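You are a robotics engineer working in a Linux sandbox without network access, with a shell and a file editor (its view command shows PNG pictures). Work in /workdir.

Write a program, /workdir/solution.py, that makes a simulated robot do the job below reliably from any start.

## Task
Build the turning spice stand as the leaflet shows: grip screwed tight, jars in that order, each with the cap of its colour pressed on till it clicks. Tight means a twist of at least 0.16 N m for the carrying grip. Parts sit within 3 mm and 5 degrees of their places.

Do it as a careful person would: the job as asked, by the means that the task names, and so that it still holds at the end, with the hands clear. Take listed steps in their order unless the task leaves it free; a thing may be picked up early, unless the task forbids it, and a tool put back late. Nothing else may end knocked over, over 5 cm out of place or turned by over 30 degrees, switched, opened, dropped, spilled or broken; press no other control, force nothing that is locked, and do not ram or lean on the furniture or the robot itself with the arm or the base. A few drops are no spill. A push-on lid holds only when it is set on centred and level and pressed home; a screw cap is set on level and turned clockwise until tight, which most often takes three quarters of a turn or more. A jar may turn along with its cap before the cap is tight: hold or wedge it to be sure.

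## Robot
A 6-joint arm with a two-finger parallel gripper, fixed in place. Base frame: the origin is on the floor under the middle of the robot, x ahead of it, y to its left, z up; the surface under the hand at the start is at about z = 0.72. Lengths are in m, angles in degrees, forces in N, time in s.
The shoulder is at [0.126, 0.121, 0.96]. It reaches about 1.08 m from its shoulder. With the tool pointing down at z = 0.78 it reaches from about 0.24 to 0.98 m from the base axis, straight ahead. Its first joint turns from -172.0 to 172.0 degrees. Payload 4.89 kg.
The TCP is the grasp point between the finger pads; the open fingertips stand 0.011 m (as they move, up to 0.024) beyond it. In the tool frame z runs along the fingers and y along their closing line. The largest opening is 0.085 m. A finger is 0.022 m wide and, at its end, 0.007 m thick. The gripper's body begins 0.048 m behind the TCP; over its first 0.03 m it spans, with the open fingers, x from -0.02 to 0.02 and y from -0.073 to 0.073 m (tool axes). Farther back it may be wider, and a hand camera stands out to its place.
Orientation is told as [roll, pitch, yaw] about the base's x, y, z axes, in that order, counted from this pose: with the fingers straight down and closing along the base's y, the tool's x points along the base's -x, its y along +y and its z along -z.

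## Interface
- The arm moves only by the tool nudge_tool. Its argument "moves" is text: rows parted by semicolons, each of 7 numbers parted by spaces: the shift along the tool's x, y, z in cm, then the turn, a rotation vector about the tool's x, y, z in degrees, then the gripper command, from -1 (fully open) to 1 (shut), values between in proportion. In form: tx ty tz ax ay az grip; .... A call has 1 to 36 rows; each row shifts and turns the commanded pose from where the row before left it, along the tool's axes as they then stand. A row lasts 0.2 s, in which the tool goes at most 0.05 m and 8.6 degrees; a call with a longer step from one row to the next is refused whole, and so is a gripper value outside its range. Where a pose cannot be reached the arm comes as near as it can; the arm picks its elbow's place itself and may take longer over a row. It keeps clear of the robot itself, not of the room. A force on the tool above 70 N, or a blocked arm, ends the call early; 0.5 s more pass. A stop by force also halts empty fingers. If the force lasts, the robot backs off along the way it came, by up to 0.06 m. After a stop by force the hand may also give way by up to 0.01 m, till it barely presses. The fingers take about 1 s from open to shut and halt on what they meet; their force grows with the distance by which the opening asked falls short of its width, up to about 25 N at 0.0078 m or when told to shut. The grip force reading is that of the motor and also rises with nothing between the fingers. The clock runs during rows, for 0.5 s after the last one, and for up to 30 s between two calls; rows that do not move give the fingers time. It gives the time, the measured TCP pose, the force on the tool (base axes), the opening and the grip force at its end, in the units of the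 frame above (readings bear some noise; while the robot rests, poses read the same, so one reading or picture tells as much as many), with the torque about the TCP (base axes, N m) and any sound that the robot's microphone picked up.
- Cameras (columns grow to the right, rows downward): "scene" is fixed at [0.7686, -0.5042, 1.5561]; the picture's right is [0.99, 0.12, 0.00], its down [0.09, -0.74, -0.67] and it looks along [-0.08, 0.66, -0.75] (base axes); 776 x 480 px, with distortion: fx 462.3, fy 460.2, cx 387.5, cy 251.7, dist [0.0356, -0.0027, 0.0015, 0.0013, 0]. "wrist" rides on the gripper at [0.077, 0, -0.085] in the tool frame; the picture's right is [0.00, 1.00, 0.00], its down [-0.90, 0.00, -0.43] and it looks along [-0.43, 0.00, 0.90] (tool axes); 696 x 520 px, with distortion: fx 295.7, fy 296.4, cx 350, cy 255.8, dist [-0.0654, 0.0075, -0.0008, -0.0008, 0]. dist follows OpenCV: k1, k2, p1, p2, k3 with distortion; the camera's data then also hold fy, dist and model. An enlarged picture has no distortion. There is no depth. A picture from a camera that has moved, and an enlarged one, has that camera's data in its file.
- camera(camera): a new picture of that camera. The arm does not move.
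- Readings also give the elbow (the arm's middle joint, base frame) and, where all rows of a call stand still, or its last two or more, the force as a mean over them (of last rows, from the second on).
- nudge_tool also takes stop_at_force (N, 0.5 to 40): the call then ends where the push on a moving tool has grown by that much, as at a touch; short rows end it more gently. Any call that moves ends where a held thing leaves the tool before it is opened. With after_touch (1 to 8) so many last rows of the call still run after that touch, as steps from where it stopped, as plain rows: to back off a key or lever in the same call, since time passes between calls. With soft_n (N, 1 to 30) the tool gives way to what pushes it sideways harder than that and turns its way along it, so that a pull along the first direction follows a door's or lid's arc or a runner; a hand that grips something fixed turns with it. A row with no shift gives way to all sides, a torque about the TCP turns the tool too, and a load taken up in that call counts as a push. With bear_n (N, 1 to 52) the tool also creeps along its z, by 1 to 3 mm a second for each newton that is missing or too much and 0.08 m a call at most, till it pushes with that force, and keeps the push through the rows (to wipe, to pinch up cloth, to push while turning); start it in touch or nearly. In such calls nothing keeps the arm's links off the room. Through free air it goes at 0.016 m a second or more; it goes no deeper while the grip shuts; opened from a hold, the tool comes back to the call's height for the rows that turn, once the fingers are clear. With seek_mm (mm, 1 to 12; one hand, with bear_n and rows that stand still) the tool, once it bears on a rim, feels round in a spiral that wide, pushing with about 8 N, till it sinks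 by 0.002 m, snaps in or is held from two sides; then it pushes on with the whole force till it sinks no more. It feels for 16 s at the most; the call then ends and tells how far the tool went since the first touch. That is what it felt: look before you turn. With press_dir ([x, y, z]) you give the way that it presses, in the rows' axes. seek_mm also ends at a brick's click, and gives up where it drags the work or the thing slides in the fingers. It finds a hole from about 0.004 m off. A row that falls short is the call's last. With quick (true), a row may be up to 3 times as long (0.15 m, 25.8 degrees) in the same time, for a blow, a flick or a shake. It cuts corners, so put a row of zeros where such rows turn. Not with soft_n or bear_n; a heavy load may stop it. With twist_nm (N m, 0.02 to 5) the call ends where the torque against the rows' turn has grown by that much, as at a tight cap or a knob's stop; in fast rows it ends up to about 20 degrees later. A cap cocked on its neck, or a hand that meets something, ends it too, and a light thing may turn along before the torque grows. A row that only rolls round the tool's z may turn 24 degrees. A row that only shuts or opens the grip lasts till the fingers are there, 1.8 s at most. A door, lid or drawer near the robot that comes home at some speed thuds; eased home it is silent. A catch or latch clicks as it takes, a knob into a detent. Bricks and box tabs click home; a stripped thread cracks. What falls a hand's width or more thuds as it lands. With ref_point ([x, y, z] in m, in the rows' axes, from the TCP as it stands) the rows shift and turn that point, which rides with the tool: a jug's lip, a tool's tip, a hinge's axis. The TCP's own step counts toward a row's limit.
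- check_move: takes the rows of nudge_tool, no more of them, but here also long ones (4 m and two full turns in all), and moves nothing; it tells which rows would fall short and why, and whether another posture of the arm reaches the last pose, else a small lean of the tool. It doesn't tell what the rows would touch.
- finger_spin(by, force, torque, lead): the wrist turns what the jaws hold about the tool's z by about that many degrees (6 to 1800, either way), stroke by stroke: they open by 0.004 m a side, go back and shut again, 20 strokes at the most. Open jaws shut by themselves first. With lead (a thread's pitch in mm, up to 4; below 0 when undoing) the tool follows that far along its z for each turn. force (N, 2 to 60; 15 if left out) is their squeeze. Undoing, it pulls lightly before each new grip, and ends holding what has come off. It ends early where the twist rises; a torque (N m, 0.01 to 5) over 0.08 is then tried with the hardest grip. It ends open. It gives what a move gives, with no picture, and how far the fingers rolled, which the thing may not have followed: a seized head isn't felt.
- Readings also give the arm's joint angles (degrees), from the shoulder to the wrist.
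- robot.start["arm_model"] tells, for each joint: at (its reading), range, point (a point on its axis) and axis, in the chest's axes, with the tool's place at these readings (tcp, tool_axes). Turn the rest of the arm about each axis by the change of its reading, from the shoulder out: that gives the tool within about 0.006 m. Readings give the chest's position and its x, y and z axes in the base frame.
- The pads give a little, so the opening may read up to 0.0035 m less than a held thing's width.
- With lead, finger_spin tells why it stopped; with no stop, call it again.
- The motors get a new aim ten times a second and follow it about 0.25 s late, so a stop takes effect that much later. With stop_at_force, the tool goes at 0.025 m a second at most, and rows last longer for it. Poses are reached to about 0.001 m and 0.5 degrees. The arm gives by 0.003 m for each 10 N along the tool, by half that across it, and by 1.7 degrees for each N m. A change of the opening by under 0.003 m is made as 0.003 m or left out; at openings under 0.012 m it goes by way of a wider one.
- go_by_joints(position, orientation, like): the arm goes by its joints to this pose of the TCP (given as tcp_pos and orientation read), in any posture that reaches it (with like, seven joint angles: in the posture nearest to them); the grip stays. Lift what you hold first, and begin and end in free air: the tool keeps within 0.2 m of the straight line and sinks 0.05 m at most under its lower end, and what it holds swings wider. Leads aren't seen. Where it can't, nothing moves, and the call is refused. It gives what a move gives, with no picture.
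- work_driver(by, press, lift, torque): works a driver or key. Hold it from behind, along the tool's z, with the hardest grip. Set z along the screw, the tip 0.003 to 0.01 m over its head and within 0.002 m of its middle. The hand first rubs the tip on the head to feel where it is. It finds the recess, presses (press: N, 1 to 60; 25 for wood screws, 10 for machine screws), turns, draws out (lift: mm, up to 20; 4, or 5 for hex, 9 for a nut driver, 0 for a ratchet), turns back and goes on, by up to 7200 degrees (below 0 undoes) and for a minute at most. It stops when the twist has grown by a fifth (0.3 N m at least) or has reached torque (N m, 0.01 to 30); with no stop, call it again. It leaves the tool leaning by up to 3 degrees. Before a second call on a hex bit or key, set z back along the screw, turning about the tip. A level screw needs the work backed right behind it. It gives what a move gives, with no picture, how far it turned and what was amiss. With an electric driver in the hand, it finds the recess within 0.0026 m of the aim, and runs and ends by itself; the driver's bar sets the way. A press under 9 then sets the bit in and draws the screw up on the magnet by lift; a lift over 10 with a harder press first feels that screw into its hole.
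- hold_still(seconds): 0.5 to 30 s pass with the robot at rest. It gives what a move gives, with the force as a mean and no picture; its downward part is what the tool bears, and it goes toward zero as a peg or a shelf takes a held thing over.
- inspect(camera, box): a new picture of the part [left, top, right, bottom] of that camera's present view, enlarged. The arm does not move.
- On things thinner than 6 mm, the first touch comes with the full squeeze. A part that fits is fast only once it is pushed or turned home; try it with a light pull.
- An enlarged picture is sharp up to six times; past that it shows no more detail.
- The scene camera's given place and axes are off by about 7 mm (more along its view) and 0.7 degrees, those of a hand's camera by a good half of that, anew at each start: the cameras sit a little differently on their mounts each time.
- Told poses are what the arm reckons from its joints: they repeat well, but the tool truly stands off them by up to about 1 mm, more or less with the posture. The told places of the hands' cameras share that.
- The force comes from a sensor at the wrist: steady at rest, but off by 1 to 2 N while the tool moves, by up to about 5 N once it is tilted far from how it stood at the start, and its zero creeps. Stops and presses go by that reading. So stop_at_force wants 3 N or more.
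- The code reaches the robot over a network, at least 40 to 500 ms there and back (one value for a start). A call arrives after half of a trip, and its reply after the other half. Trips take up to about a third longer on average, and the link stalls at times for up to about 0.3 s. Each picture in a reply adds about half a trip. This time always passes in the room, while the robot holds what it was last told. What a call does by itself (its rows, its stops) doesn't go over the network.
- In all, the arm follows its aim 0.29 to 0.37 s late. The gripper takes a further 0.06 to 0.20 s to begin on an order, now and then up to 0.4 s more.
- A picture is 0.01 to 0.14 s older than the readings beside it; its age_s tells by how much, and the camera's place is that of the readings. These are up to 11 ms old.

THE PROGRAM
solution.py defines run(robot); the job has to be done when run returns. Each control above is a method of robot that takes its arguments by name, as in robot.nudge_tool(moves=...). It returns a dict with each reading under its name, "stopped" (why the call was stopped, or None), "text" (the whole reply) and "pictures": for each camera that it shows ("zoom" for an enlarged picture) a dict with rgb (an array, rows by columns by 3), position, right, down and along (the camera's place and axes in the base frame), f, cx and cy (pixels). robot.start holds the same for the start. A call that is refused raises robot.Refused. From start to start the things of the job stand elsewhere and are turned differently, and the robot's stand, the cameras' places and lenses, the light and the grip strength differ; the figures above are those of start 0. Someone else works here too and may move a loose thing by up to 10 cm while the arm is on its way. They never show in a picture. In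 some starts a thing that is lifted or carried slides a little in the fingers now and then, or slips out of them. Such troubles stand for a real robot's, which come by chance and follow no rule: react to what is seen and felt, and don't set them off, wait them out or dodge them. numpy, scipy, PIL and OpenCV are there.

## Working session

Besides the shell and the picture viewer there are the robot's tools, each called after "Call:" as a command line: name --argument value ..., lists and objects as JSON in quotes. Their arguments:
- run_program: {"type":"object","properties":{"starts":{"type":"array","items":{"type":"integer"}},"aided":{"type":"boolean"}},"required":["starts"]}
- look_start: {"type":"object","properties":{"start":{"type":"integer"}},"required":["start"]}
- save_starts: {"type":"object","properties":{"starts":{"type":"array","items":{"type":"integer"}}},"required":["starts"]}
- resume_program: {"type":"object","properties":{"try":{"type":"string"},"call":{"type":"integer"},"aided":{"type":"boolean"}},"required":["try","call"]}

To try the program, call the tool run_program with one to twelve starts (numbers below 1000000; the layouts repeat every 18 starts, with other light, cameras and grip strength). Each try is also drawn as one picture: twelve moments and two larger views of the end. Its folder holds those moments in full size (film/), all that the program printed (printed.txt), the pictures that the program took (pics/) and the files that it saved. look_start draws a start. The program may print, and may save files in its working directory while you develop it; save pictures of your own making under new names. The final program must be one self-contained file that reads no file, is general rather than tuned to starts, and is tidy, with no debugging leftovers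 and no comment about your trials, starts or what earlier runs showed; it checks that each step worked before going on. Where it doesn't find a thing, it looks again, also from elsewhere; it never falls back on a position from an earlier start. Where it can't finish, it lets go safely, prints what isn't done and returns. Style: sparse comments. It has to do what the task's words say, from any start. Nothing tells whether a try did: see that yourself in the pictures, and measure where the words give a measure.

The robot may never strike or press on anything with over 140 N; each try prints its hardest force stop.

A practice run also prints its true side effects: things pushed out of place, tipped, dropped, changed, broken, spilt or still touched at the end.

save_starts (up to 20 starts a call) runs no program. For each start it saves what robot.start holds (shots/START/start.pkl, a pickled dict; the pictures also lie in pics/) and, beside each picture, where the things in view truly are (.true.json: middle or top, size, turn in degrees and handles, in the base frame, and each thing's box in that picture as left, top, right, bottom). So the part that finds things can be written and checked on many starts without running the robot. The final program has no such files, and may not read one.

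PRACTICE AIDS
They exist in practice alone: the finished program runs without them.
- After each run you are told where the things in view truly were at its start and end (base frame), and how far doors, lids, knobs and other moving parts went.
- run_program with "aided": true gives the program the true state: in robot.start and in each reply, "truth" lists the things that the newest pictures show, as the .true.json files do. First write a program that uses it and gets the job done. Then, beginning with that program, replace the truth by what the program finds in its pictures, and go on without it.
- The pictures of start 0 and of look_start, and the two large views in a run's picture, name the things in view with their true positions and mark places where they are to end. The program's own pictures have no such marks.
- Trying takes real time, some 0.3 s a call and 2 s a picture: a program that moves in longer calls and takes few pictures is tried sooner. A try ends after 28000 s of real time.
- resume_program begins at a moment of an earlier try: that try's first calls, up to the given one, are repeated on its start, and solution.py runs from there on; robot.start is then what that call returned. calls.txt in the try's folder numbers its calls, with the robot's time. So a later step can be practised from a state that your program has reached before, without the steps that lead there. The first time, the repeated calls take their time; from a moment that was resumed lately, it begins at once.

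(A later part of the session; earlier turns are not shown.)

```bash
cd /workdir; cat src/e_tfind.py src/g_look.py
```

```text
# ---------------------------------------------------------------- finding parts

CHANCE = 0.25  # what an edge that cannot be seen counts for
WOOD = np.array([0.87, 0.735, 0.525])
# Hue in degrees, saturation and brightness (the table top being 1), each as the range that counts fully.
COLOURS = {
    "red": ((-6, 8), (0.55, 1), (0.2, 2)), "orange": ((16, 27), (0.68, 1), (0.5, 2)),
    "yellow": ((44, 56), (0.62, 1), (0.55, 2)), "green": ((100, 160), (0.35, 1), (0.15, 2)),
    "blue": ((-150, -125), (0.35, 1), (0.2, 2)), "white": (None, (0, 0.16), (0.85, 2)),
    "black": (None, (0, 0.3), (0, 0.4)), "brass": ((34, 45), (0.6, 1), (0.3, 1.6)),
    "brown": ((8, 22), (0.42, 0.8), (0.12, 0.8)), "steel": (None, (0, 0.26), (0.45, 1.0)),
    "grey": (None, (0, 0.14), (0.35, 0.75)),
}


def white_balance(station, views):
    """The gains that give the board its known colour."""
    spots = np.array([station.place(x, y, BOARD_Z) for x in np.arange(*BOARD[:2], 0.01)
                      for y in np.arange(*BOARD[2:], 0.01)])
    seen = np.vstack([view.sample(view.image, view.project(spots))[view.shows(view.project(spots))] for view in views])
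    warmth = (seen[:, 0] - seen[:, 2]) / (seen.sum(axis=1) + 60)
    return WOOD / np.median(seen[np.abs(warmth - np.median(warmth)) < 0.04], axis=0)


def colour_map(view, colour):
    """How well each pixel fits the colour."""
    if colour not in view.maps:
        rgb = cv2.GaussianBlur(view.image, (0, 0), 0.8) * view.gain.astype(np.float32)
        hue, saturation, value = cv2.split(cv2.cvtColor(rgb, cv2.COLOR_RGB2HSV))
        view.maps[colour] = np.ones_like(hue)
        for channel, span, soft in zip((wrap(hue), saturation, value), COLOURS[colour], (6, 0.12, 0.18)):
            if span:
                view.maps[colour] *= np.clip(1 - np.maximum(span[0] - channel, channel - span[1]) / soft, 0, 1)
    return view.maps[colour]


def edge_map(view, blur):
    """The local edge direction as a doubled-angle vector, whose length tells how clear the edge is."""
    if ("edges", blur) not in view.maps:
        image = cv2.GaussianBlur(np.sqrt(view.image + 8) * 20, (0, 0), max(0.8, blur / 2))
        dx, dy = (cv2.Sobel(image, cv2.CV_32F, *order) / 8 for order in ((1, 0), (0, 1)))
        xx, yy, xy = (cv2.GaussianBlur((a * b).sum(axis=2), (0, 0), blur) for a, b in ((dx, dx), (dy, dy), (dx, dy)))
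        view.maps["edges", blur] = np.dstack([yy - xx, -2 * xy]) / (xx + yy + 16 / blur)[..., None]
    return view.maps["edges", blur]


@functools.lru_cache(maxsize=None)
def aspects(shape):
    """Edge points, their tangents and painted points round the middle, as seen from each tenth degree of elevation."""
    profile = np.vstack([[shape.bore, 0], shape.outline, [shape.bore, shape.height]])
    length = np.linalg.norm(np.diff(profile, axis=0), axis=1)
    area = np.append(0, np.cumsum(length * (profile[1:, 0] + profile[:-1, 0])))
    count = np.arange(1500)
    r, h = (np.interp((count + 0.5) / len(count) * area[-1], area, column) for column in profile.T)
    skin = np.column_stack([r * np.cos(2.39996 * count), r * np.sin(2.39996 * count), h])
    coat = np.full(len(count), -1)
    for index, (low, high, _) in enumerate(shape.paint):
        coat[(h >= low) & (h <= high)] = index
    middle, table = UP * shape.height / 2, []
    for elevation in np.radians(np.arange(-90, 91, 10)):
        eye = middle + 0.3 * np.array([np.cos(elevation), 0, np.sin(elevation)])
        points, tangents = shape.edges(eye, 0.002)
        painted = np.flatnonzero(shape.in_sight(skin, eye) & (coat >= 0))
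        painted = painted if len(painted) else np.flatnonzero(coat >= 0)
        painted = painted[np.linspace(0, len(painted) - 1, 24).astype(int)]
        some = np.linspace(0, len(points) - 1, 64).astype(int)
        sight = unit(points - eye) * 0.3
        crowd = np.exp(-np.linalg.norm(sight[some, None] - sight, axis=2) ** 2 / 0.002 ** 2).sum(axis=1)
        table.append((points[some] - middle, tangents[some], len(points) / crowd, skin[painted] - middle, coat[painted]))
    return [np.array(column) for column in zip(*table)]


def likeness(thing, middles, axes, views, slack):
    """How much the pictures look like the thing at each of these places, from 0 to 1."""
    points, tangents, share, painted, coat = aspects(thing.shape)
    share = share / share[9:].mean()
    sums = np.zeros((4, len(middles)))
    for view in views:
        near = np.flatnonzero(view.shows(view.project(middles)))
        if not len(near):
            continue
        toward, axis = unit(view.eye - middles[near]), axes[near]
        rise = (toward * axis).sum(axis=1)
        first = unit(toward - rise[:, None] * axis)
        frames = np.stack([first, np.cross(axis, first), axis], axis=1)
        aspect = np.rint(np.degrees(np.arcsin(rise.clip(-1, 1))) / 10).astype(int) + 9
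        weight = 0.3 / np.linalg.norm(view.eye - middles[near], axis=1)
        rim = middles[near, None] + points[aspect] @ frames
        pixels = view.project(rim)
        along = unit(view.project(rim + 1e-4 * tangents[aspect] @ frames) - pixels)
        blur = 2 ** max(0, round(2 * np.log2(slack * view.scale(middles[near].mean(axis=0)))) / 2)
        edge, seen = edge_map(view, blur)[view.index(pixels)], view.shows(pixels)
        agree = edge[..., 0] * (along[..., 0] ** 2 - along[..., 1] ** 2) + edge[..., 1] * 2 * along[..., 0] * along[..., 1]
        sums[:2, near] += weight * [(seen * share[aspect] * (np.maximum(agree, -0.2) - CHANCE)).mean(axis=1), seen.mean(axis=1)]
        pixels = view.project(middles[near, None] + painted[aspect] @ frames)
        coats = np.dstack([colour_map(view, thing.colour if name == "own" else name) for *_, name in thing.shape.paint])
        seen = view.shows(pixels)
        sums[2:, near] += weight * [(seen * coats[(*view.index(pixels), coat[aspect])]).mean(axis=1), seen.mean(axis=1)]
    return np.maximum(CHANCE + sums[0] / (sums[1] + 0.15), 0) * np.sqrt(sums[2] / (sums[3] + 0.15))


def rest_height(shape, axes):
    """How high the middle lies when the thing touches a level floor."""
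    rise, (radius, low, high) = axes[..., 2:], shape.hull.T
    ends = np.maximum((shape.height / 2 - low) * rise, (shape.height / 2 - high) * rise)
    return (radius * np.sqrt(np.maximum(1 - rise ** 2, 0)) + ends).max(axis=-1)


def search(thing, views, spots, floor):
    """Likely poses of the thing over these spots, the best first."""
    shape, random = thing.shape, np.random.default_rng(0)
    glow, count = np.zeros(len(spots)), np.full(len(spots), 0.1)
    for view in views:
        pixels = view.project(spots + UP * (floor(spots)[:, None] - spots[:, 2:] + min(shape.radius, shape.height / 2)))
        spread = 0.5 * shape.radius * view.scale(spots.mean(axis=0))
        paint = np.max([colour_map(view, thing.colour if name == "own" else name) for *_, name in shape.paint], axis=0)
        busy = np.linalg.norm(edge_map(view, 1.0), axis=2) ** 2
        hint = np.minimum(cv2.GaussianBlur(paint, (0, 0), spread), 4 * cv2.GaussianBlur(busy, (0, 0), 1.5 * spread))
        glow += hint[view.index(pixels)] * view.shows(pixels)
        count += view.shows(pixels)
    spots = spots[np.argsort(-glow / count)[:min(6000, (glow / count > 0.12).sum())]]
    if not len(spots):
        return []
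    poses = np.array(shape.poses)
    axes, middles = np.tile(poses, (len(spots), 1)), np.repeat(spots, len(poses), axis=0)
    middles[:, 2] = floor(middles) + rest_height(shape, axes) + shape.perch / 2
    merit = np.concatenate([likeness(thing, middles[i:i + 8000], axes[i:i + 8000], views, 0.003)
                            for i in range(0, len(middles), 8000)])
    seeds = []
    while len(seeds) < 24 and merit.max() > 0.05:
        seeds.append(merit.argmax())
        near = np.linalg.norm(middles - middles[seeds[-1]], axis=1) < 0.45 * shape.radius
        merit[near & (axes @ axes[seeds[-1]] > 0.85)] = 0
    if not seeds:
        return []
    middles, axes, each = middles[seeds], axes[seeds], np.arange(len(seeds))
    for size in (0.005, 0.004, 0.003, 0.003, 0.002, 0.002, 0.0015, 0.001, 0.001, 0.0007):
        scatter = random.normal(size=(2, len(seeds), 60, 3)) * size * np.linspace(0, 1, 60)[:, None] ** 0.5
        tried = middles[:, None] + scatter[0]
        leaning = unit(axes[:, None] + scatter[1] / max(shape.radius, shape.height / 2))
        raised = tried[..., 2] - floor(tried) - rest_height(shape, leaning)
        tried[..., 2] += raised.clip(-0.008, 0.02) - raised
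        merit = likeness(thing, tried.reshape(-1, 3), leaning.reshape(-1, 3), views, 0.6 * size).reshape(len(seeds), -1)
        middles, axes = tried[each, merit.argmax(axis=1)], leaning[each, merit.argmax(axis=1)]
    found = []
    for i in np.argsort(-merit.max(axis=1) * np.where(axes[:, 2] < -0.5, 0.85, 1)):
        near = [pose for pose in found if norm(pose.middle - middles[i]) < 0.02]
        if len(near) < 4 and all(norm(pose.middle - middles[i]) > 0.008 or pose.axis @ axes[i] < 0.9 for pose in near):
            found.append(thing.moved(middles[i] - axes[i] * shape.height / 2, axes[i]))
    return found


# ---------------------------------------------------------------- looking round

# Where the camera looks on its round (x, y from the post) and which way it faces there.
ROUND = ((0.2, 0.1, 0), (0.38, 0.26, 90), (0.47, 0.05, 0), (0.36, -0.1, -90), (0, -0.15, -90), (-0.36, -0.1, -90),
         (-0.52, 0.08, 180), (-0.46, 0.26, 90), (-0.22, 0.1, 180), (0, 0.1, -90))
WIDE = (0.025,) * 4 + (0.015,) * 3
COARSE = (0.008,) * 4 + (0.004,) * 3
FINE = (0.003, 0.003, 0.002, 0.002, 0.001, 0.001, 0.0006, 0.0006)
SEEN, SURE = 0.3, 0.4


def score(thing, views, pull, reaches=FINE):
    """Fits the thing to the pictures and tells how well they show it."""
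    quality = fit([thing], views, reaches, pull)[0]
    return float(np.sqrt(quality * likeness(thing, thing.middle[None], thing.axis[None], views, 0.0008)[0]))


def settle(thing, views):
    """Refines a rough pose; a thing that stands flat is set upright on what bears it. Returns the score."""
    merit = 0.92 * score(thing, views, staying(thing, 0.004, 0.3))
    if thing.shape.reversible and thing.axis[2] < 0:
        thing.foot, thing.axis = thing.point(thing.shape.height), -thing.axis
    top, tilt = thing.point(thing.shape.height), thing.tilt
    for level in sorted({TABLE_Z, BOARD_Z, BOARD_Z + thing.shape.perch}):
        if tilt < 25 and abs(top[2] - thing.shape.height - level) < 0.005:
            stood = thing.moved(at_height(top, level), UP)
            other = score(stood, views, standing(stood))
            if other > merit:
                thing.foot, thing.axis, merit = stood.foot, UP, other
    return merit * (0.85 if thing.tilt > 135 or 38 < thing.tilt < 60 else 1.0)


class Lookout(Cell):
    """Finds the station and the parts."""

    def find_base(self):
        """Finds the station in the scene camera, then the post and the hand camera's mount from close by."""
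        scene = View(self.robot.start["pictures"]["scene"])
        for attempt in range(3):
            centre = scene.eye + scene.axes[2] * (BOARD_Z - scene.eye[2]) / scene.axes[2][2]
            self.station = find_station(scene, centre, 0.3, bearing(centre) - 90 + np.arange(-75, 76, 2.0), 0.01)
            self.travel(self.station.place(0, 0, 0.96 + 0.04 * attempt), hanging(self.station.yaw - 90))
            if self.calibrate():
                return
            self.mount[:] = 0
            self.travel(at_height(self.wide_pose[0] * 0.9, 1.0 + 0.1 * attempt), self.wide_pose[1])
            scene = View(self.robot.camera(camera="scene")["pictures"]["scene"])
        raise Trouble("the base is not to be seen")

    def calibrate(self):
        views = [self.look()]
        self.station = find_station(views[0], self.station.base.foot, 0.07, [self.station.yaw], 0.005)
        base = self.station.base
        if fit([base], views, WIDE + COARSE, standing(base))[0] < 0.3:
            return False
        for side, lean in ((-180, 0), (-90, -28), (-90, 22), (-10, 0)):
            axes = hanging(self.station.yaw + side)
            axes = turn(axes[:, 1] * np.radians(lean)) @ axes
            pose = base.point(0.042) - 0.13 * axes[:, 2], axes
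            if self.route(pose) is not None:
                self.travel(*pose)
                views.append(self.look())
        fit([base], views, WIDE + COARSE, standing(base), self.mount)
        fit([base], views, COARSE + FINE + (0.0005,) * 3, keep_upright, self.mount)
        if min(fit([base.moved(base.foot, UP)], [view], [0.0005])[0] for view in views) < 0.45:
            return False
        self.gain = white_balance(self.station, views[:1])
        self.arm.offset = UP * (BOARD_Z - base.foot[2])
        self.arm.note(self.arm.reply)
        base.foot, base.axis = at_height(base.foot, BOARD_Z), UP
        return True

    def look_from(self, target, offset, side=None):
        self.travel(*self.vantage(target, offset, side))
        view = self.look()
        if not self.station.doubt:
            view.hide(self.station.leaflet_corners(), 1)
        return view

    def look_about(self, target, distance, count=3):
        """Pictures of a place from several sides."""
        sights = [unit(UP + 0.55 * heading(self.station.yaw + 90 + side)) for side in range(15, 360, 30)]
        room = np.array([self.station.wall_distance(target + np.outer((0.06, 0.12, distance), sight)).min()
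                         for sight in sights])
        free = np.flatnonzero(room >= min(0.025, np.median(room)))
        picks = free[np.linspace(0, len(free), count, endpoint=False).astype(int) + len(free) // (2 * count)]
        return [self.look_from(target, distance * sights[i]) for i in picks]

    def floor(self, points):
        """The height of what a loose thing would lie on."""
        level, radius = self.station.floor(points), np.linalg.norm(self.station.local(points), axis=-1)
        if any(thing.built and thing.shape is TURNTABLE for thing in self.things):
            level = np.where(radius < TURNTABLE.radius, DECK_Z + 0.005, level)
            for jar in [thing for thing in self.things if thing.built and thing.shape is JAR]:
                level[np.linalg.norm((points - jar.foot)[..., :2], axis=-1) < JAR.radius] = DECK_Z + JAR.height
            return level
        return np.where(radius < BASE.radius, BOARD_Z + 0.012, level)

    def spots(self, taken, centre=None, radius=None):
        """A grid over the table, or over a circle on it, without the places that are taken."""
        x, y = np.meshgrid(np.arange(*TABLE[:2], 0.005), np.arange(*TABLE[2:], 0.005))
        spots = self.station.base.foot + np.column_stack([x.ravel(), y.ravel()]) @ self.station.axes
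        if centre is not None:
            spots = spots[np.linalg.norm((spots - centre)[:, :2], axis=1) < radius]
        spots[:, 2] = self.floor(spots) + 0.004
        free = self.station.wall_distance(spots) > 0.008
        for thing in taken:
            free &= distance_to(thing, spots) > 0
        return spots[free]

    def candidates(self, thing, views, spots, taken):
        """Poses in which the pictures show the thing, as (score, pose), the best first."""
        found = []
        for pose in search(thing, views, spots, self.floor)[:8]:
            merit = settle(pose, [view for view in views if view.shows(view.project(pose.skin())).mean() > 0.3])
            free = all(distance_to(other, pose.middle) > 0 for other in taken)
            if merit > SEEN and free and self.station.wall_distance(pose.skin()).min() > -0.012:
                found.append((merit, pose))
        return sorted(found, key=lambda entry: -entry[0])

    def go_round(self, shift=0):
        """Pictures of the whole table; another shift gives other points of view."""
        aside = 0.07 * heading(137.0 * shift) * (shift > 0)
        return [self.look_from(self.station.place(x, y, BOARD_Z), 0.33 * UP + aside, self.station.yaw + side)
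                for x, y, side in ROUND]

    def identify(self, views):
        """Finds all loose parts; each place goes to one part only."""
        loose = [thing for thing in self.things if not thing.built and thing is not self.carried]
        taken = [thing for thing in self.things if thing.built]
        for group in ([t for t in loose if t.shape is TURNTABLE], [t for t in loose if t.shape is not TURNTABLE]):
            spots, places, poses = self.spots(taken), [], {}
            merits = np.zeros((len(group), 8 * len(group)))
            for i, thing in enumerate(group):
                thing.foot = None
                for merit, pose in self.candidates(thing, views, spots, taken):
                    j = next((j for j, place in enumerate(places) if norm(place - pose.middle) < 0.028), len(places))
                    places[j:j + 1] = places[j:j + 1] or [pose.middle]
                    if merit > merits[i, j]:
                        merits[i, j], poses[i, j] = merit, pose
            for i, j in zip(*linear_sum_assignment(-merits)):
                if (i, j) in poses:
                    group[i].foot, group[i].axis = poses[i, j].foot, poses[i, j].axis
                    taken.append(group[i])

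    def look_for(self, thing, radius):
        """Finds the thing within the radius of where it was."""
        taken = self.obstacles(thing)
        views = self.look_about(thing.middle, 0.17 + radius + 0.5 * thing.shape.radius)
        found = self.candidates(thing, views, self.spots(taken, thing.middle, radius), taken)
        if found and found[0][0] > (SURE if radius < 0.05 else SEEN):
            thing.foot, thing.axis = found[0][1].foot, found[0][1].axis
            return True
        return False

    def locate(self, thing, moved=False):
        """Looks closely at the thing, and round about for it if it has gone."""
        if not moved and self.look_for(thing, 0.03):
            return
        if not (self.look_for(thing, 0.14) and (self.stands_plainly(thing) or self.look_for(thing, 0.03))):
            raise Trouble(f"the {thing.name} is not where it was")

    def stands_plainly(self, thing):
        """Whether it stands upright, far from the board's edge, where it might lean."""
        edge = abs(outside(self.station.local(thing.foot), BOARD))
        return thing.tilt < 0.1 and (edge > 0.045 or thing.shape is TURNTABLE)
```

```bash
cd /workdir; cat src/h_handle.py
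```

```text
# ---------------------------------------------------------------- picking up and putting down

# `span` is the width between the shut fingers, `wide` the width that the open ones have to pass.
Grasp = collections.namedtuple("Grasp", "cost p axes span wide rest opening back", defaults=(None, None))
AS_IT_IS, STANDING, LAID = 0, 25, 70  # how a gripped thing can be put down, valued by the work that follows
SLANTS = (0, 12, 20, 28, 35, 40, 45, 50, 55, 62, 70, 80, 90, 100, 110, 118, 125, 130, 135, 140, 145)


def upward(held, rest):
    """The direction in the tool's frame that points up when the held thing stands or lies."""
    return unit(held.axis * held.axis[2] - UP) if rest == LAID else held.axis


def way_to_rest(held):
    """Whether the hand can stand the thing on the table, or only lay it down; None if neither."""
    points = hand_points(held.shape.width)
    for rest in (STANDING, LAID):
        up = upward(held, rest)
        heights = (points - held.middle) @ up + rest_height(held.shape, UP * (up @ held.axis))
        if angle(up, -UP) < 64 and (heights > np.where(points[:, 2] > 0, 0.0005, 0.004)).all():
            return rest
    return None


def grasps_across(thing):
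    shape, (first, second) = thing.shape, across(thing.axis)
    for slant, sign, (rank, (height, depth)) in itertools.product(SLANTS, (1, -1), enumerate(shape.holds)):
        if (slant == 0 and sign < 0) or (depth > 0.01 and slant > 0):
            continue
        axis = np.array([-sign * np.sin(np.radians(slant)), 0, -np.cos(np.radians(slant))])
        held = thing.moved(UP * (finger_reach(shape.width) - depth) - height * axis, axis)
        rest = way_to_rest(held) if slant else AS_IT_IS
        if rest is None or distance_to(held, hand_points(shape.width + 0.008)).min() < 0.002:
            continue
        for side in np.radians(np.arange(0, 360, 7.5)):
            axes = tool_axes(-thing.axis, sign * (np.cos(side) * first + np.sin(side) * second)) @ swing(axis, -UP)
            tilt = max(angle(axes[:, 2], -UP), angle(upward(held, rest), -UP))
            if tilt < 64:
                p = thing.foot - axes @ held.foot
                yield Grasp(rest + 0.3 * tilt + 4 * rank, p, axes, shape.width, shape.width, rest)


def grasps_by_the_ends(thing):
    """For a thing that lies too near a wall for a finger to get between."""
    if abs(thing.tilt - 90) > 25:
        return
    span, down, skin = thing.shape.height, unit(thing.axis * thing.axis[2] - UP), thing.skin() - thing.middle
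    for lean, pitch, sign in itertools.product(range(-50, 51, 5), (0, 8, -8, 16, -16), (1, -1)):
        z = turn(thing.axis * np.radians(lean)) @ down
        axes = tool_axes(z, sign * np.cross(thing.axis, z)) @ turn([np.radians(pitch), 0, 0])
        wide = np.ptp(skin @ axes[:, 1])
        for depth, aside in itertools.product((0.008, 0.004, 0.0), (0, 0.005, -0.005)):
            if wide < MAX_OPENING - 0.006:
                p = thing.middle + axes @ [aside, 0, depth - finger_reach(span)]
                cost = LAID + 30 + 0.2 * abs(lean) + abs(pitch) + 1000 * (abs(aside) - depth)
                yield Grasp(cost, p, axes, span, wide, LAID)


class Handler(Lookout):
    """Grips the parts, and stands up or moves those that cannot be fitted as they lie."""

    def holding(self):
        """The held thing as it stands in the room."""
        return self.held.moved(self.arm.p + self.arm.axes @ self.held.foot, self.arm.axes @ self.held.axis)

    def plan_grasp(self, thing):
        others, best = self.obstacles(thing), None
        for grasp in sorted([*grasps_across(thing), *grasps_by_the_ends(thing)], key=lambda grasp: grasp.cost):
            cost, p, axes, span = grasp[:4]
            if best and cost > best.cost:
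                break
            z = axes[:, 2]
            back = max(0.06, finger_reach(span) + 0.025 - ((thing.skin() - p) @ z).min())
            roll = self.arm.roll_to(p, axes)
            if roll is None or self.arm.roll_to(p - back * z, axes) is None:
                continue
            sight = np.linspace(thing.middle, p - back * z + axes @ CAMERA, 12)[3:]
            cost += 0.01 * roll + 500 * max(0.0, 0.02 - self.station.distance(sight, others).min())
            cost += max(0.0, 18 - self.arm.model.joints(p, axes)[2])
            way = [(p - s * z, axes) for s in np.linspace(0, back, 5)]
            pads = np.vstack(hand_parts(round(span * 1000))[:4])
            for gap, extra in ((0.008, 0), (0.005, 4), (0.0035, 10)):
                opening = min(grasp.wide + 2 * gap, MAX_OPENING)
                room = self.room(way, np.vstack([hand_points(opening), pads]), others).min()
                total = cost + extra + 4000 * max(0.0, 0.008 - room) + 100 * max(0.0, 0.02 - room)
                if room > 0.001 and (best is None or total < best.cost):
                    best = grasp._replace(cost=total, opening=opening, back=back)
                if room > 0.007 or room < -0.012:
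                    break
        if best is None:
            raise Trouble(f"no way to grip the {thing.name}")
        return best

    def pick(self, thing, grasp):
        """Grips the thing if it is still there."""
        axes, z = grasp.axes, grasp.axes[:, 2]
        self.arm.opening = grasp.opening
        self.travel(grasp.p - grasp.back * z, axes)
        seen = thing.moved(thing.foot, thing.axis)
        view = self.look_closely(thing.middle, thing.shape.size + 0.008)
        pull = standing(seen) if thing.tilt < 0.1 else staying(seen, 0.0001, 0.003, unit(seen.middle - view.eye))
        if score(seen, [view], pull) < SEEN or norm(seen.middle - thing.middle) > 0.005:
            return False
        p = grasp.p + seen.middle - thing.middle
        thing.foot = thing.foot + seen.middle - thing.middle
        self.arm.go((p - (grasp.back - 0.01) * z, axes))
        self.arm.go((p, axes), step=0.005, stop_at_force=7)
        if norm(self.arm.p - p) > 0.003:
            raise Trouble(f"the fingers met something on the way to the {thing.name}")
        self.arm.set_opening(0.0)
        if not grasp.span - 0.007 < self.arm.width < grasp.wide + 0.003:
            self.arm.set_opening(grasp.opening)
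            raise Trouble(f"the fingers missed the {thing.name}")
        self.carried, self.span = thing, grasp.span
        self.note_held(thing)
        thing.foot = None
        return True

    def note_held(self, seen):
        """Keeps the thing's pose in the tool's frame; the pads centre it."""
        middle, axis = self.arm.axes.T @ (seen.middle - self.arm.p), self.arm.axes.T @ seen.axis
        axis = unit(axis * ([1, 0, 1] if self.span == seen.shape.width else [0, 1, 0]))
        self.held = seen.moved(middle * [1, 0, 1] - axis * seen.shape.height / 2, axis)

    def has_slipped_out(self):
        return self.arm.width < self.span - 0.009

    def check_hold(self):
        if self.has_slipped_out():
            raise Trouble(f"the {self.held.name} slipped out")

    def measure_held(self):
        """Sees how the thing sits in the fingers; it may have slid."""
        self.check_hold()
        (x, y, z), tied = self.arm.axes.T, self.holding()
        view = self.look_closely(tied.middle, tied.shape.size + 0.012)
        grid = np.array(list(itertools.product(np.arange(-10, 11, 2), np.arange(-10, 21, 2), np.arange(-30, 31, 5))))
        middles = tied.middle + (grid[:, :1] * x + grid[:, 1:2] * z) / 1000
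        lean, sideways = np.radians(grid[:, 2:]), np.cross(y, tied.axis)
        axes = np.cos(lean) * tied.axis + np.sin(lean) * sideways
        best = likeness(tied, middles, axes, [view], 0.0015).argmax()
        free = tied.moved(middles[best] - axes[best] * tied.shape.height / 2, axes[best])
        centre, depth = self.arm.p @ y, tied.middle @ z

        def between_pads(t):
            return [keep_at(t, y, centre, 0.0002), keep_square(t, y, 0.002)]

        def as_gripped(t):
            return between_pads(t) + [keep_at(t, z, depth, 0.00005), keep_square(t, sideways, 0.0005)]

        merits = score(tied, [view], as_gripped), score(free, [view], between_pads) - 0.06
        if max(merits) < SEEN:
            raise Trouble(f"the {tied.name} is not to be seen in the fingers")
        self.note_held(tied if merits[0] >= merits[1] else free)

    def pose_for(self, foot, side):
        """The pose that has the held thing upright on this spot, the camera towards the side."""
        axes = hanging(side) @ swing(self.held.axis, -UP)
        return foot - axes @ self.held.foot, axes

    def resting_pose(self, spot, side, rest):
        up = upward(self.held, rest)
        axes = hanging(side) @ swing(up, -UP)
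        middle = spot + UP * rest_height(self.held.shape, axes @ self.held.axis)
        return middle - axes @ self.held.middle, axes

    def plan_rest(self, rest):
        """A free, level spot for the held thing, and the side for the camera there."""
        shape, things, best = self.held.shape, self.obstacles(), (np.inf, None, None)
        grid = itertools.product(np.arange(-0.45, 0.4, 0.03), (-0.23, -0.2, -0.17, -0.06, -0.03, 0, 0.03, 0.06, 0.09))
        spots = np.array([self.station.place(x, y, BOARD_Z if y > BOARD[2] else TABLE_Z) for x, y in grid])
        edge = np.abs(outside(self.station.local(spots), BOARD)) - shape.size
        space = np.min([distance_to(thing, at_height(spots, thing.middle[2]))
                        for thing in things + self.station.pegs()], axis=0) - shape.size
        space = np.minimum(space, np.linalg.norm(self.station.local(spots), axis=1) - 0.125 - shape.size)
        costs = (np.linalg.norm(spots - self.arm.p, axis=1) + 8 * np.maximum(0.07 - space, 0)
                 + 8 * np.maximum(0.02 - edge, 0) + 3 * np.maximum(np.linalg.norm(spots[:, :2], axis=1) - 0.85, 0))
        points = hand_points(min(self.span + 0.016, MAX_OPENING))
        for i in [i for i in np.argsort(costs) if space[i] > 0.005 and edge[i] > -0.03][:40]:
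            for side in range(0, 360, 20) if costs[i] < best[0] else ():
                p, axes = self.resting_pose(spots[i], side, rest)
                way = [(p, axes), (p + 0.03 * UP, axes), (p - 0.06 * axes[:, 2], axes)]
                if rest == LAID:
                    regrip = tool_axes(-0.85 * axes @ self.held.axis - UP, UP)
                    way += [(spots[i] + 0.04 * UP - back * regrip[:, 2], regrip) for back in (0.0, 0.06)]
                rolls = [self.arm.roll_to(*pose) for pose in way]
                if None not in rolls:
                    room = self.room([(q + 0.006 * UP, axes) for q, _ in way], points, things).min()
                    cost = costs[i] + 0.0005 * rolls[0] + 30 * max(0.0, 0.02 - room)
                    if room > 0.004 and cost < best[0]:
                        best = cost, spots[i], side
        if best[1] is None:
            raise Trouble(f"no room to put the {self.held.name} down")
        return best[1:]

    def set_aside(self, rest):
        spot, side = self.plan_rest(rest)
        self.travel(*self.resting_pose(spot + 0.03 * UP, side, rest))
        if self.span == self.held.shape.width:
            self.measure_held()
        self.arm.go(self.resting_pose(spot + 0.015 * UP, side, rest))
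        self.arm.go(self.resting_pose(spot - 0.01 * UP, side, rest), step=0.002, stop_at_force=4)
        self.check_hold()
        put = self.holding()
        if put.middle[2] - rest_height(put.shape, put.axis) > spot[2] + 0.01:
            raise Trouble(f"something is in the way of the {put.name}")
        thing = self.let_go(0.016)
        if rest == STANDING:
            thing.foot, thing.axis = at_height(put.foot, spot[2]), UP

    def let_go(self, gap):
        """Opens the fingers by the gap and draws them off the thing."""
        thing, put = self.carried, self.holding()
        thing.foot, thing.axis = put.foot, put.axis
        self.carried = self.held = None
        self.arm.set_opening(min(self.span + gap, MAX_OPENING))
        p, axes = self.arm.p, self.arm.axes
        back = finger_reach(self.arm.width) + 0.012 - ((thing.skin() - p) @ axes[:, 2]).min()
        self.arm.go((p - max(back, 0.02) * axes[:, 2], axes), step=0.012)
        return thing

    def fetch(self, thing, any_way=False):
        """Gets the thing into the hand, upright along the fingers unless any way will do."""
        if thing.foot is None:
            raise Trouble(f"the {thing.name} has not been found")
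        known = self.stands_plainly(thing)
        for _ in range(7):
            if not known:
                self.locate(thing)
            grasp = self.plan_grasp(thing)
            if not self.pick(thing, grasp):
                self.locate(thing, moved=known)
                known = True
            elif grasp.rest == AS_IT_IS or any_way:
                return
            else:
                self.set_aside(grasp.rest)
                known = grasp.rest == STANDING
        raise Trouble(f"the {thing.name} could not be taken up")
```

```bash
cd /workdir; cat src/i_job.py; cat dev/trace.py dev/build.sh
```

```text
# ---------------------------------------------------------------- the job

# Clockwise from above, as on the leaflet.
JARS = (("toothpick", "blue"), ("ginger", "orange"), ("thyme", "green"), ("curry", "yellow"),
        ("chilli", "red"), ("pepper", "black"), ("salt", "white"))
STACK = (("lower washer", WASHER), ("ball ring", BALL_RING), ("upper washer", WASHER),
         ("turntable", TURNTABLE), ("brass collar", COLLAR))
PALM, ATTEMPTS = 0.049, 6
TORQUE, THREAD_PITCH = 0.25, 1.25


def heard_click(reply):
    return any(line.startswith("heard") and ("snap" in line or "click" in line) for line in reply["text"].split("\n"))


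class Builder(Handler):
    """The steps of the leaflet, each with its check."""

    def __init__(self, robot):
        super().__init__(robot)
        self.stack = [Thing(name, shape) for name, shape in STACK]
        self.grip = Thing("carrying grip", GRIP)
        self.jars = [Thing(f"{name} jar", JAR, colour) for name, colour in JARS]
        self.caps = [Thing(f"{colour} cap", CAP, colour) for _, colour in JARS]
        self.things = [*self.stack, self.grip, *self.jars, *self.caps]
        self.turned = 0.0
        self.rounds = 0

    def on_post(self, z):
        return at_height(self.station.base.foot, z)

    def seat(self, thing):
        """Where the thing's foot belongs."""
        if thing in self.jars or thing in self.caps:
            index = [colour for _, colour in JARS].index(thing.colour)
            z = DECK_Z + (CAP_SEAT if thing.shape is CAP else 0.0)
            return self.on_post(z) + PITCH * heading(self.turned - index * 360 / len(JARS))
        return self.on_post(STACK_Z + sum(part.shape.height for part in self.things[:self.things.index(thing)]))

    def mark_built(self, thing):
        thing.foot, thing.axis, thing.built = self.seat(thing), UP, True

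    def best_side(self, foot, wanted, gap):
        """The heading for the camera, near the wanted one, that leaves the hand most room at this seat."""
        points, options = hand_points(self.held.shape.width + gap), []
        for change in range(-90, 91, 6):
            way = [self.pose_for(foot + rise * UP, wanted + change) for rise in (0.0, 0.03, 0.07, 0.11)]
            if all(self.arm.model.joints(*pose, margin=7.0) is not None for pose in way):
                room = self.room(way, points, self.obstacles()).min()
                options.append((min(room, 0.007) - 4e-5 * abs(change), wanted + change))
        if not options:
            raise Trouble(f"the place of the {self.held.name} is out of reach")
        return max(options)[1]

    def hover(self, foot, side):
        self.travel(*self.pose_for(foot, side))
        self.measure_held()
        if angle(self.held.axis, -UP) > 10:
            raise Trouble(f"the {self.held.name} has turned in the fingers")

    def lower(self, entry, depth, side, force=6):
        """Aims the held thing just over the entry and lowers it till it bears. Returns its foot's height."""
        self.arm.go(self.pose_for(entry + 0.012 * UP, side), step=0.012, pause=1)
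        self.arm.go(self.pose_for(entry + 0.004 * UP, side), pause=1)
        self.check_hold()
        self.arm.go(self.pose_for(at_height(entry, depth), side), step=0.003, stop_at_force=force)
        self.check_hold()
        return self.holding().foot[2]

    def feel_in(self):
        self.arm.send([], 3, bear_n=8, seek_mm=4)
        self.check_hold()
        return self.holding().foot[2]

    def seen_on_post(self, thing, rises=(0.0,)):
        """How far over its seat the thing sits on the post, or None if it is not seen there."""
        seat = self.seat(thing)
        offset = (0.19 + thing.shape.radius) * unit(UP + 0.75 * heading(self.station.yaw - 90))
        views = [self.look_from(seat + UP * thing.shape.height / 2, offset)]

        def round_post(t):
            return [keep_at(t, way, seat @ way, 0.0002) for way in self.station.axes] + keep_upright(t, 0.02)

        poses = [thing.moved(seat + rise * UP, UP) for rise in rises]
        merit, seen = max(((score(pose, views, round_post), pose) for pose in poses), key=lambda entry: entry[0])
        return seen.foot[2] - seat[2] if merit > SEEN and seen.tilt < 5 else None

    def is_home(self, thing):
        """Looks whether the thing sits in its place."""
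        if thing.shape in (JAR, CAP):
            thing.built = True
            views = self.look_at_stand()
            thing.built = False
            return self.shown_in_place(thing, views)
        rise = self.seen_on_post(thing)
        return rise is not None and abs(rise) < 0.0025

    def shown_in_place(self, thing, views):
        seen = thing.moved(self.seat(thing), UP)
        return score(seen, views, standing(seen)) > SEEN and norm(seen.foot - self.seat(thing)) < 0.004

    def clear_the_post(self):
        """Moves away what would be under the turntable."""
        for thing in self.obstacles():
            near = np.linalg.norm(self.station.local(thing.skin()), axis=1).min() < TURNTABLE.radius + 0.012
            if near and not thing.built and thing.shape is not TURNTABLE:
                self.fetch(thing, any_way=True)
                self.set_aside(way_to_rest(self.held) or STANDING)

    def thread(self, thing):
        """Puts a part of the stack over the post."""
        if thing.shape is TURNTABLE:
            self.clear_the_post()
        self.fetch(thing)
        top, seat = self.on_post(POST_TOP), self.seat(thing)
        side = self.best_side(top, self.station.yaw - 90, 0.012)
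        self.hover(top + 0.016 * UP, side)
        depth = max(seat[2] - 0.003, POST_TOP + 0.003 - PALM - self.held.foot[2])
        enough = max(depth, seat[2]) + 0.008
        if self.lower(top, depth, side) > enough and self.feel_in() > enough:
            raise Trouble(f"the {thing.name} did not go over the post")
        self.let_go(0.012)
        thing.foot, thing.axis = seat, UP
        self.arm.go((at_height(self.arm.p, max(self.arm.p[2], POST_TOP + 0.035)), self.arm.axes))
        if not self.is_home(thing):
            raise Trouble(f"the {thing.name} is not on its seat")

    def screw_on(self, grip):
        self.fetch(grip)
        top = self.on_post(POST_TOP)
        side = self.best_side(top, self.station.yaw - 90, 0.012)
        self.hover(top + 0.016 * UP, side)
        if self.lower(top, POST_TOP - 0.02, side, force=5) > POST_TOP - 0.006:
            self.feel_in()
        self.tighten(grip)

    def spin(self, way):
        """Turns the grip until the twist rises or it comes off. Returns why that ended."""
        for _ in range(5):
            reply = self.robot.finger_spin(by=1800 * way, force=20, torque=TORQUE, lead=THREAD_PITCH * way)
            if self.arm.note(reply)["stopped"]:
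                break
        return reply["stopped"] or ""

    def tighten(self, grip):
        tight = "twist" in self.spin(1)
        self.let_go(0.016)
        grip.foot, grip.axis = self.seat(grip), UP
        if not (tight and self.is_home(grip)):
            raise Trouble("the grip is not tight")

    def take_up_again(self, grip):
        """Goes on with a grip that stands on the post. Returns whether it does."""
        rise = self.seen_on_post(grip, np.arange(0, 0.02, 0.004))
        if rise is None:
            return False
        grip.foot, grip.axis = self.seat(grip) + rise * UP, UP
        if not self.pick(grip, self.plan_grasp(grip)):
            return False
        if rise > 0.0025:
            self.spin(-1)
            self.arm.set_opening(0.0)
            self.arm.go((self.arm.p + 0.03 * UP, self.arm.axes), step=0.003, stop_at_force=8)
            side = bearing(self.arm.axes[:, 0])
            self.hover(self.on_post(POST_TOP + 0.016), side)
            self.lower(self.on_post(POST_TOP), POST_TOP - 0.02, side, force=5)
            self.feel_in()
        self.tighten(grip)
        return True

    def top_of_pocket(self, index):
        """What is seen from above at a pocket."""
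        jar, cap = self.jars[index], self.caps[index]
        if jar.built:
            return (cap, DECK_Z + CAP_SEAT) if cap.built else (jar, DECK_Z)
        return Thing("pocket", POCKET), DECK_Z

    def find_pockets(self, views):
        """Sees how the turntable is turned."""
        for spread, step, slack in ((180, 1.0, 0.002), (1.5, 0.1, 0.0008)):
            turns, merit = self.turned + np.arange(-spread, spread, step), 0.0
            for index in range(len(JARS)):
                thing, z = self.top_of_pocket(index)
                middles = [self.on_post(z + thing.shape.height / 2) + PITCH * heading(side)
                           for side in turns - index * 360 / len(JARS)]
                merit = merit + likeness(thing, np.array(middles), np.tile(UP, (len(turns), 1)), views, slack)
            self.turned = turns[merit.argmax()]
        for thing in self.jars + self.caps:
            if thing.built:
                self.mark_built(thing)

    def look_at_stand(self):
        views = [self.look_from(self.on_post(DECK_Z), 0.31 * UP)]
        self.find_pockets(views)
        return views

    def aim_at(self, target, height):
        """Looks past the held thing at its target. Returns the point at this height on the target's axis."""
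        view = self.look_closely(target.middle, target.shape.size + 0.012)
        view.hide(self.holding().skin())
        expected = target.point(height)
        if score(target, [view], staying(target, 0.0002, 0.005), (0.005,) * 2 + FINE) < SEEN:
            raise Trouble("the turntable has turned")
        return at_height(target.point(height), expected[2])

    def set_jar(self, jar):
        if not any(other.built for other in self.jars):
            self.look_at_stand()
        self.fetch(jar)
        seat = self.seat(jar)
        side = self.best_side(seat, bearing(seat - self.station.base.foot), 0.008)
        self.hover(seat + 0.07 * UP, side)
        rim = self.aim_at(Thing("pocket", POCKET, foot=seat), POCKET.height)
        centre = self.on_post(rim[2])
        rim = (rim + centre + PITCH * unit(rim - centre)) / 2
        if self.lower(rim, DECK_Z - 0.004, side, force=5) > DECK_Z + 0.004 and self.feel_in() > DECK_Z + 0.004:
            raise Trouble(f"the {jar.name} did not go into its pocket")
        self.let_go(0.008)
        if not self.is_home(jar):
            raise Trouble(f"the {jar.name} does not stand in its pocket")

    def press_cap(self, cap):
        self.fetch(cap)
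        seat, jar = self.seat(cap), self.jars[self.caps.index(cap)]
        side = self.best_side(seat, bearing(seat - self.station.base.foot), 0.008)
        self.hover(jar.point(JAR.height + 0.07), side)
        lid = self.aim_at(jar.moved(jar.foot, UP), JAR.height)
        if self.lower(lid, seat[2] - 0.003, side, force=4) > lid[2] - 0.001:
            self.feel_in()
        clicked = heard_click(self.arm.reply) or heard_click(self.arm.send([], 6, bear_n=20))
        self.let_go(0.008)
        cap.foot, cap.axis = seat, UP
        if not (clicked or self.push_home(cap)):
            raise Trouble(f"the {cap.name} did not click")
        if not self.is_home(cap):
            raise Trouble(f"the {cap.name} is not on its jar")

    def push_home(self, cap):
        """Presses a cap that lies on its jar with the shut fingertips."""
        seat = self.seat(cap)
        p = seat + UP * (CAP.height + finger_reach(0.0))
        sides = bearing(seat - self.station.base.foot) + np.array([0, 25, -25])
        axes = next(hanging(side) for side in sides if self.arm.roll_to(p, hanging(side)) is not None)
        self.travel(p + 0.03 * UP, axes)
        self.arm.set_opening(0.0)
        replies = [self.arm.go((p - 0.003 * UP, axes), step=0.003, stop_at_force=5), self.arm.send([], 8, bear_n=35)]
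        self.arm.go((p + 0.03 * UP, axes), step=0.012)
        return any(heard_click(reply) for reply in replies)

    def free_the_hand(self):
        """Puts down what the hand still holds and takes it up out of the way."""
        if self.held and self.has_slipped_out():
            self.carried = self.held = None
        p, axes = self.arm.p, self.arm.axes
        if p[2] < POST_TOP + 0.08:
            way = UP if self.held else -axes[:, 2]
            self.arm.go((self.within_reach(p + 0.05 * way, axes), axes), step=0.012)
        if self.held:
            self.set_aside(way_to_rest(self.held) or STANDING)

    def survey(self):
        self.arm.opening = MAX_OPENING
        views = self.go_round(self.rounds)
        if not self.rounds:
            fit_yaw(self.station, views)
            find_leaflet(self.station, views)
            for view in views:
                view.hide(self.station.leaflet_corners(), 1)
        self.rounds += 1
        if self.grip.built:
            self.find_pockets(views)
        self.identify(views)

    def prefer_nearer_washer(self, thing):
        spare = self.stack[2]
        far = [np.inf if washer.foot is None else norm(washer.foot - self.seat(thing)) for washer in (thing, spare)]
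        if far[1] < far[0]:
            thing.foot, thing.axis, spare.foot, spare.axis = spare.foot, spare.axis, thing.foot, thing.axis

    def finish_in_place(self, thing):
        """After a mishap the thing may sit in its place all the same. Returns whether it is now done."""
        if thing.shape is GRIP:
            return self.take_up_again(thing)
        if not self.is_home(thing):
            return False
        return thing.shape is not CAP or self.push_home(thing)

    def fit(self, thing):
        if thing.shape is WASHER:
            self.prefer_nearer_washer(thing)
        {GRIP: self.screw_on, JAR: self.set_jar, CAP: self.press_cap}.get(thing.shape, self.thread)(thing)

    def install(self, thing):
        for attempt in range(ATTEMPTS):
            try:
                if attempt:
                    self.free_the_hand()
                    if self.finish_in_place(thing):
                        return
                    self.survey()
                return self.fit(thing)
            except (Trouble, self.robot.Refused) as trouble:
                print(f"Trying again: {trouble}.")
        raise Trouble(f"the {thing.name} could not be fitted")

    def build(self):
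        self.find_base()
        self.survey()
        for thing in self.things:
            self.install(thing)
            self.mark_built(thing)
            print(f"The {thing.name} is in place.")
        views = self.look_at_stand()
        for cap in self.caps:
            cap.built = self.shown_in_place(cap, views)

    def withdraw(self):
        self.free_the_hand()
        self.travel(*self.vantage(self.station.place(0, -0.2, BOARD_Z), 0.35 * UP))
        self.arm.set_opening(MAX_OPENING)


def run(robot):
    builder = Builder(robot)
    for step in (builder.build, builder.withdraw):
        try:
            step()
        except (Trouble, robot.Refused) as trouble:
            print(f"Stopped: {trouble}.")
    missing = [thing.name for thing in builder.things if not thing.built]
    print("Not done: " + ", ".join(missing) + "." if missing else "The spice stand is built.")


import time as _time, pickle as _pickle
_S={'n':0,'t':0,'truth':[],'b':None,'log':[]}
_print=print;_F=open('trace.txt','w')
def _P(*a): _print(f"[{_S['n']} {_S['t']:.0f}]",*a,flush=True,file=_F)
def print(s):
    _P(s)
    if 'is in place' not in s: _print(_S['n'],s[:150])
def _mm(v): return (np.asarray(v)*1000).round(1).tolist()
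def _true(t):
    key='bearing washer' if t.shape is WASHER else t.name.replace(' cap',' jar cap')
    tr=[o for o in _S['truth'] if o['name']==key]
    if not tr or t.foot is None: return ''
    o=min(tr,key=lambda o:norm(t.middle-o['centre']))
    return f"err{_mm(t.middle-o['centre'])} tilt {t.tilt:.0f}/{o['tilt']}"
class _Robot:
    def __init__(s,r): s.r=r;s.start=r.start;s.Refused=r.Refused
    def __getattr__(s,name):
        def call(**k):
            r=getattr(s.r,name)(**k);_S['n']+=1;_S['t']=r.get('time',_S['t'])
            if r.get('truth') and name in('camera','inspect'): _S['truth']=r['truth']
            extra=[l for l in r['text'].split('\n') if l.startswith(('heard','stopped','fingers','strokes')) or 'seek' in l or 'felt' in l or 'short' in l]
            if name in('camera','inspect'):
                b=_S['b'];_S['log'].append(dict(n=_S['n'],kind=name,p=b.arm.p,axes=b.arm.axes,width=b.arm.width,offset=b.arm.offset,truth=r.get('truth'),pic={k:v for k,v in list(r['pictures'].values())[0].items() if k!='rgb'},
                  held=b.held and (b.held.name,b.held.foot,b.held.axis)))
            elif extra or 'bear_n' in k: _P('   ',name,{a:b for a,b in k.items() if a!='moves'},r.get('ft_force'),'z',r['tcp_pos'][2],' | '.join(l[:(60 if 'changed by' in l else 200)] for l in extra))
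            return r
        return call
def _wrap(cls,name,show):
    f=getattr(cls,name)
    def g(self,*a,**k):
        r=f(self,*a,**k);_P(name,show(self,r,*a,**k));return r
    setattr(cls,name,g)
_score=score
def score(thing,views,pull,reaches=FINE):
    _S['score']=r=_score(thing,views,pull,reaches);_S['last']=thing;_S.setdefault('scores',[]).append(round(r,2));return r
def _sc(n=1): return f"score {_S.get('scores',[])[-n:]}"
_wrap(Builder,'find_base',lambda s,r:(_mm(s.station.base.foot),_mm(s.arm.offset),_mm(s.mount)))
_wrap(Builder,'survey',lambda s,r:(round(s.station.yaw,1),_mm(s.station.local(s.station.leaflet.origin)),[f'{t.name} {_mm(s.station.local(t.middle))} t{t.tilt:.0f}' if t.foot is not None else t.name+' MISSING' for t in s.things if not t.built]))
_wrap(Builder,'look_for',lambda s,r,t,rad:(t.name,rad,r,_mm(s.station.local(t.middle)),round(t.tilt),_true(t)))
_wrap(Builder,'plan_grasp',lambda s,g,t:f'{t.name} cost {g.cost:.0f} rest {g.rest} tool {angle(g.axes[:,2],-UP):.0f} span {g.span} open {g.opening:.3f}')
_wrap(Builder,'pick',lambda s,r,t,g:(t.name,r,_sc(),_true(_S['last']),s.arm.width))
_wrap(Builder,'measure_held',lambda s,r:(_sc(2),_mm(s.held.foot),s.held.axis.round(3).tolist(),_true(s.holding())))
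_wrap(Builder,'aim_at',lambda s,r,t,h:(_sc(),_mm(r)))
_wrap(Builder,'lower',lambda s,r,*a,**k:(_mm(r),_mm(s.holding().foot-a[0])))
_wrap(Builder,'feel_in',lambda s,r:_mm(r))
_wrap(Builder,'seen_on_post',lambda s,r,t,*a:(t.name,r and _mm(r),_sc(),_true(_S['last'])))
_wrap(Builder,'shown_in_place',lambda s,r,t,v:(t.name,r,_sc(),_mm(_S['last'].foot-s.seat(t)),round(s.turned,1),_true(_S['last'])))
_wrap(Builder,'set_aside',lambda s,r,rest:rest)
_init=Builder.__init__
def _new(self,robot): _init(self,robot);_S['b']=self
Builder.__init__=_new
_run=run
def run(robot):
    try: _run(_Robot(robot))
    finally:
        b=_S['b'];_pickle.dump(dict(log=_S['log'],mount=b.mount,gain=b.gain,post=b.station.base.foot,yaw=b.station.yaw,leaflet=(b.station.leaflet.origin,b.station.leaflet.yaw),turned=b.turned),open('log.pkl','wb'))
#!/bin/bash
# usage: build.sh [experiment file]
cd /workdir; cat src/*.py $@ > solution.py; python3 -c "import ast;ast.parse(open('solution.py').read())"
```

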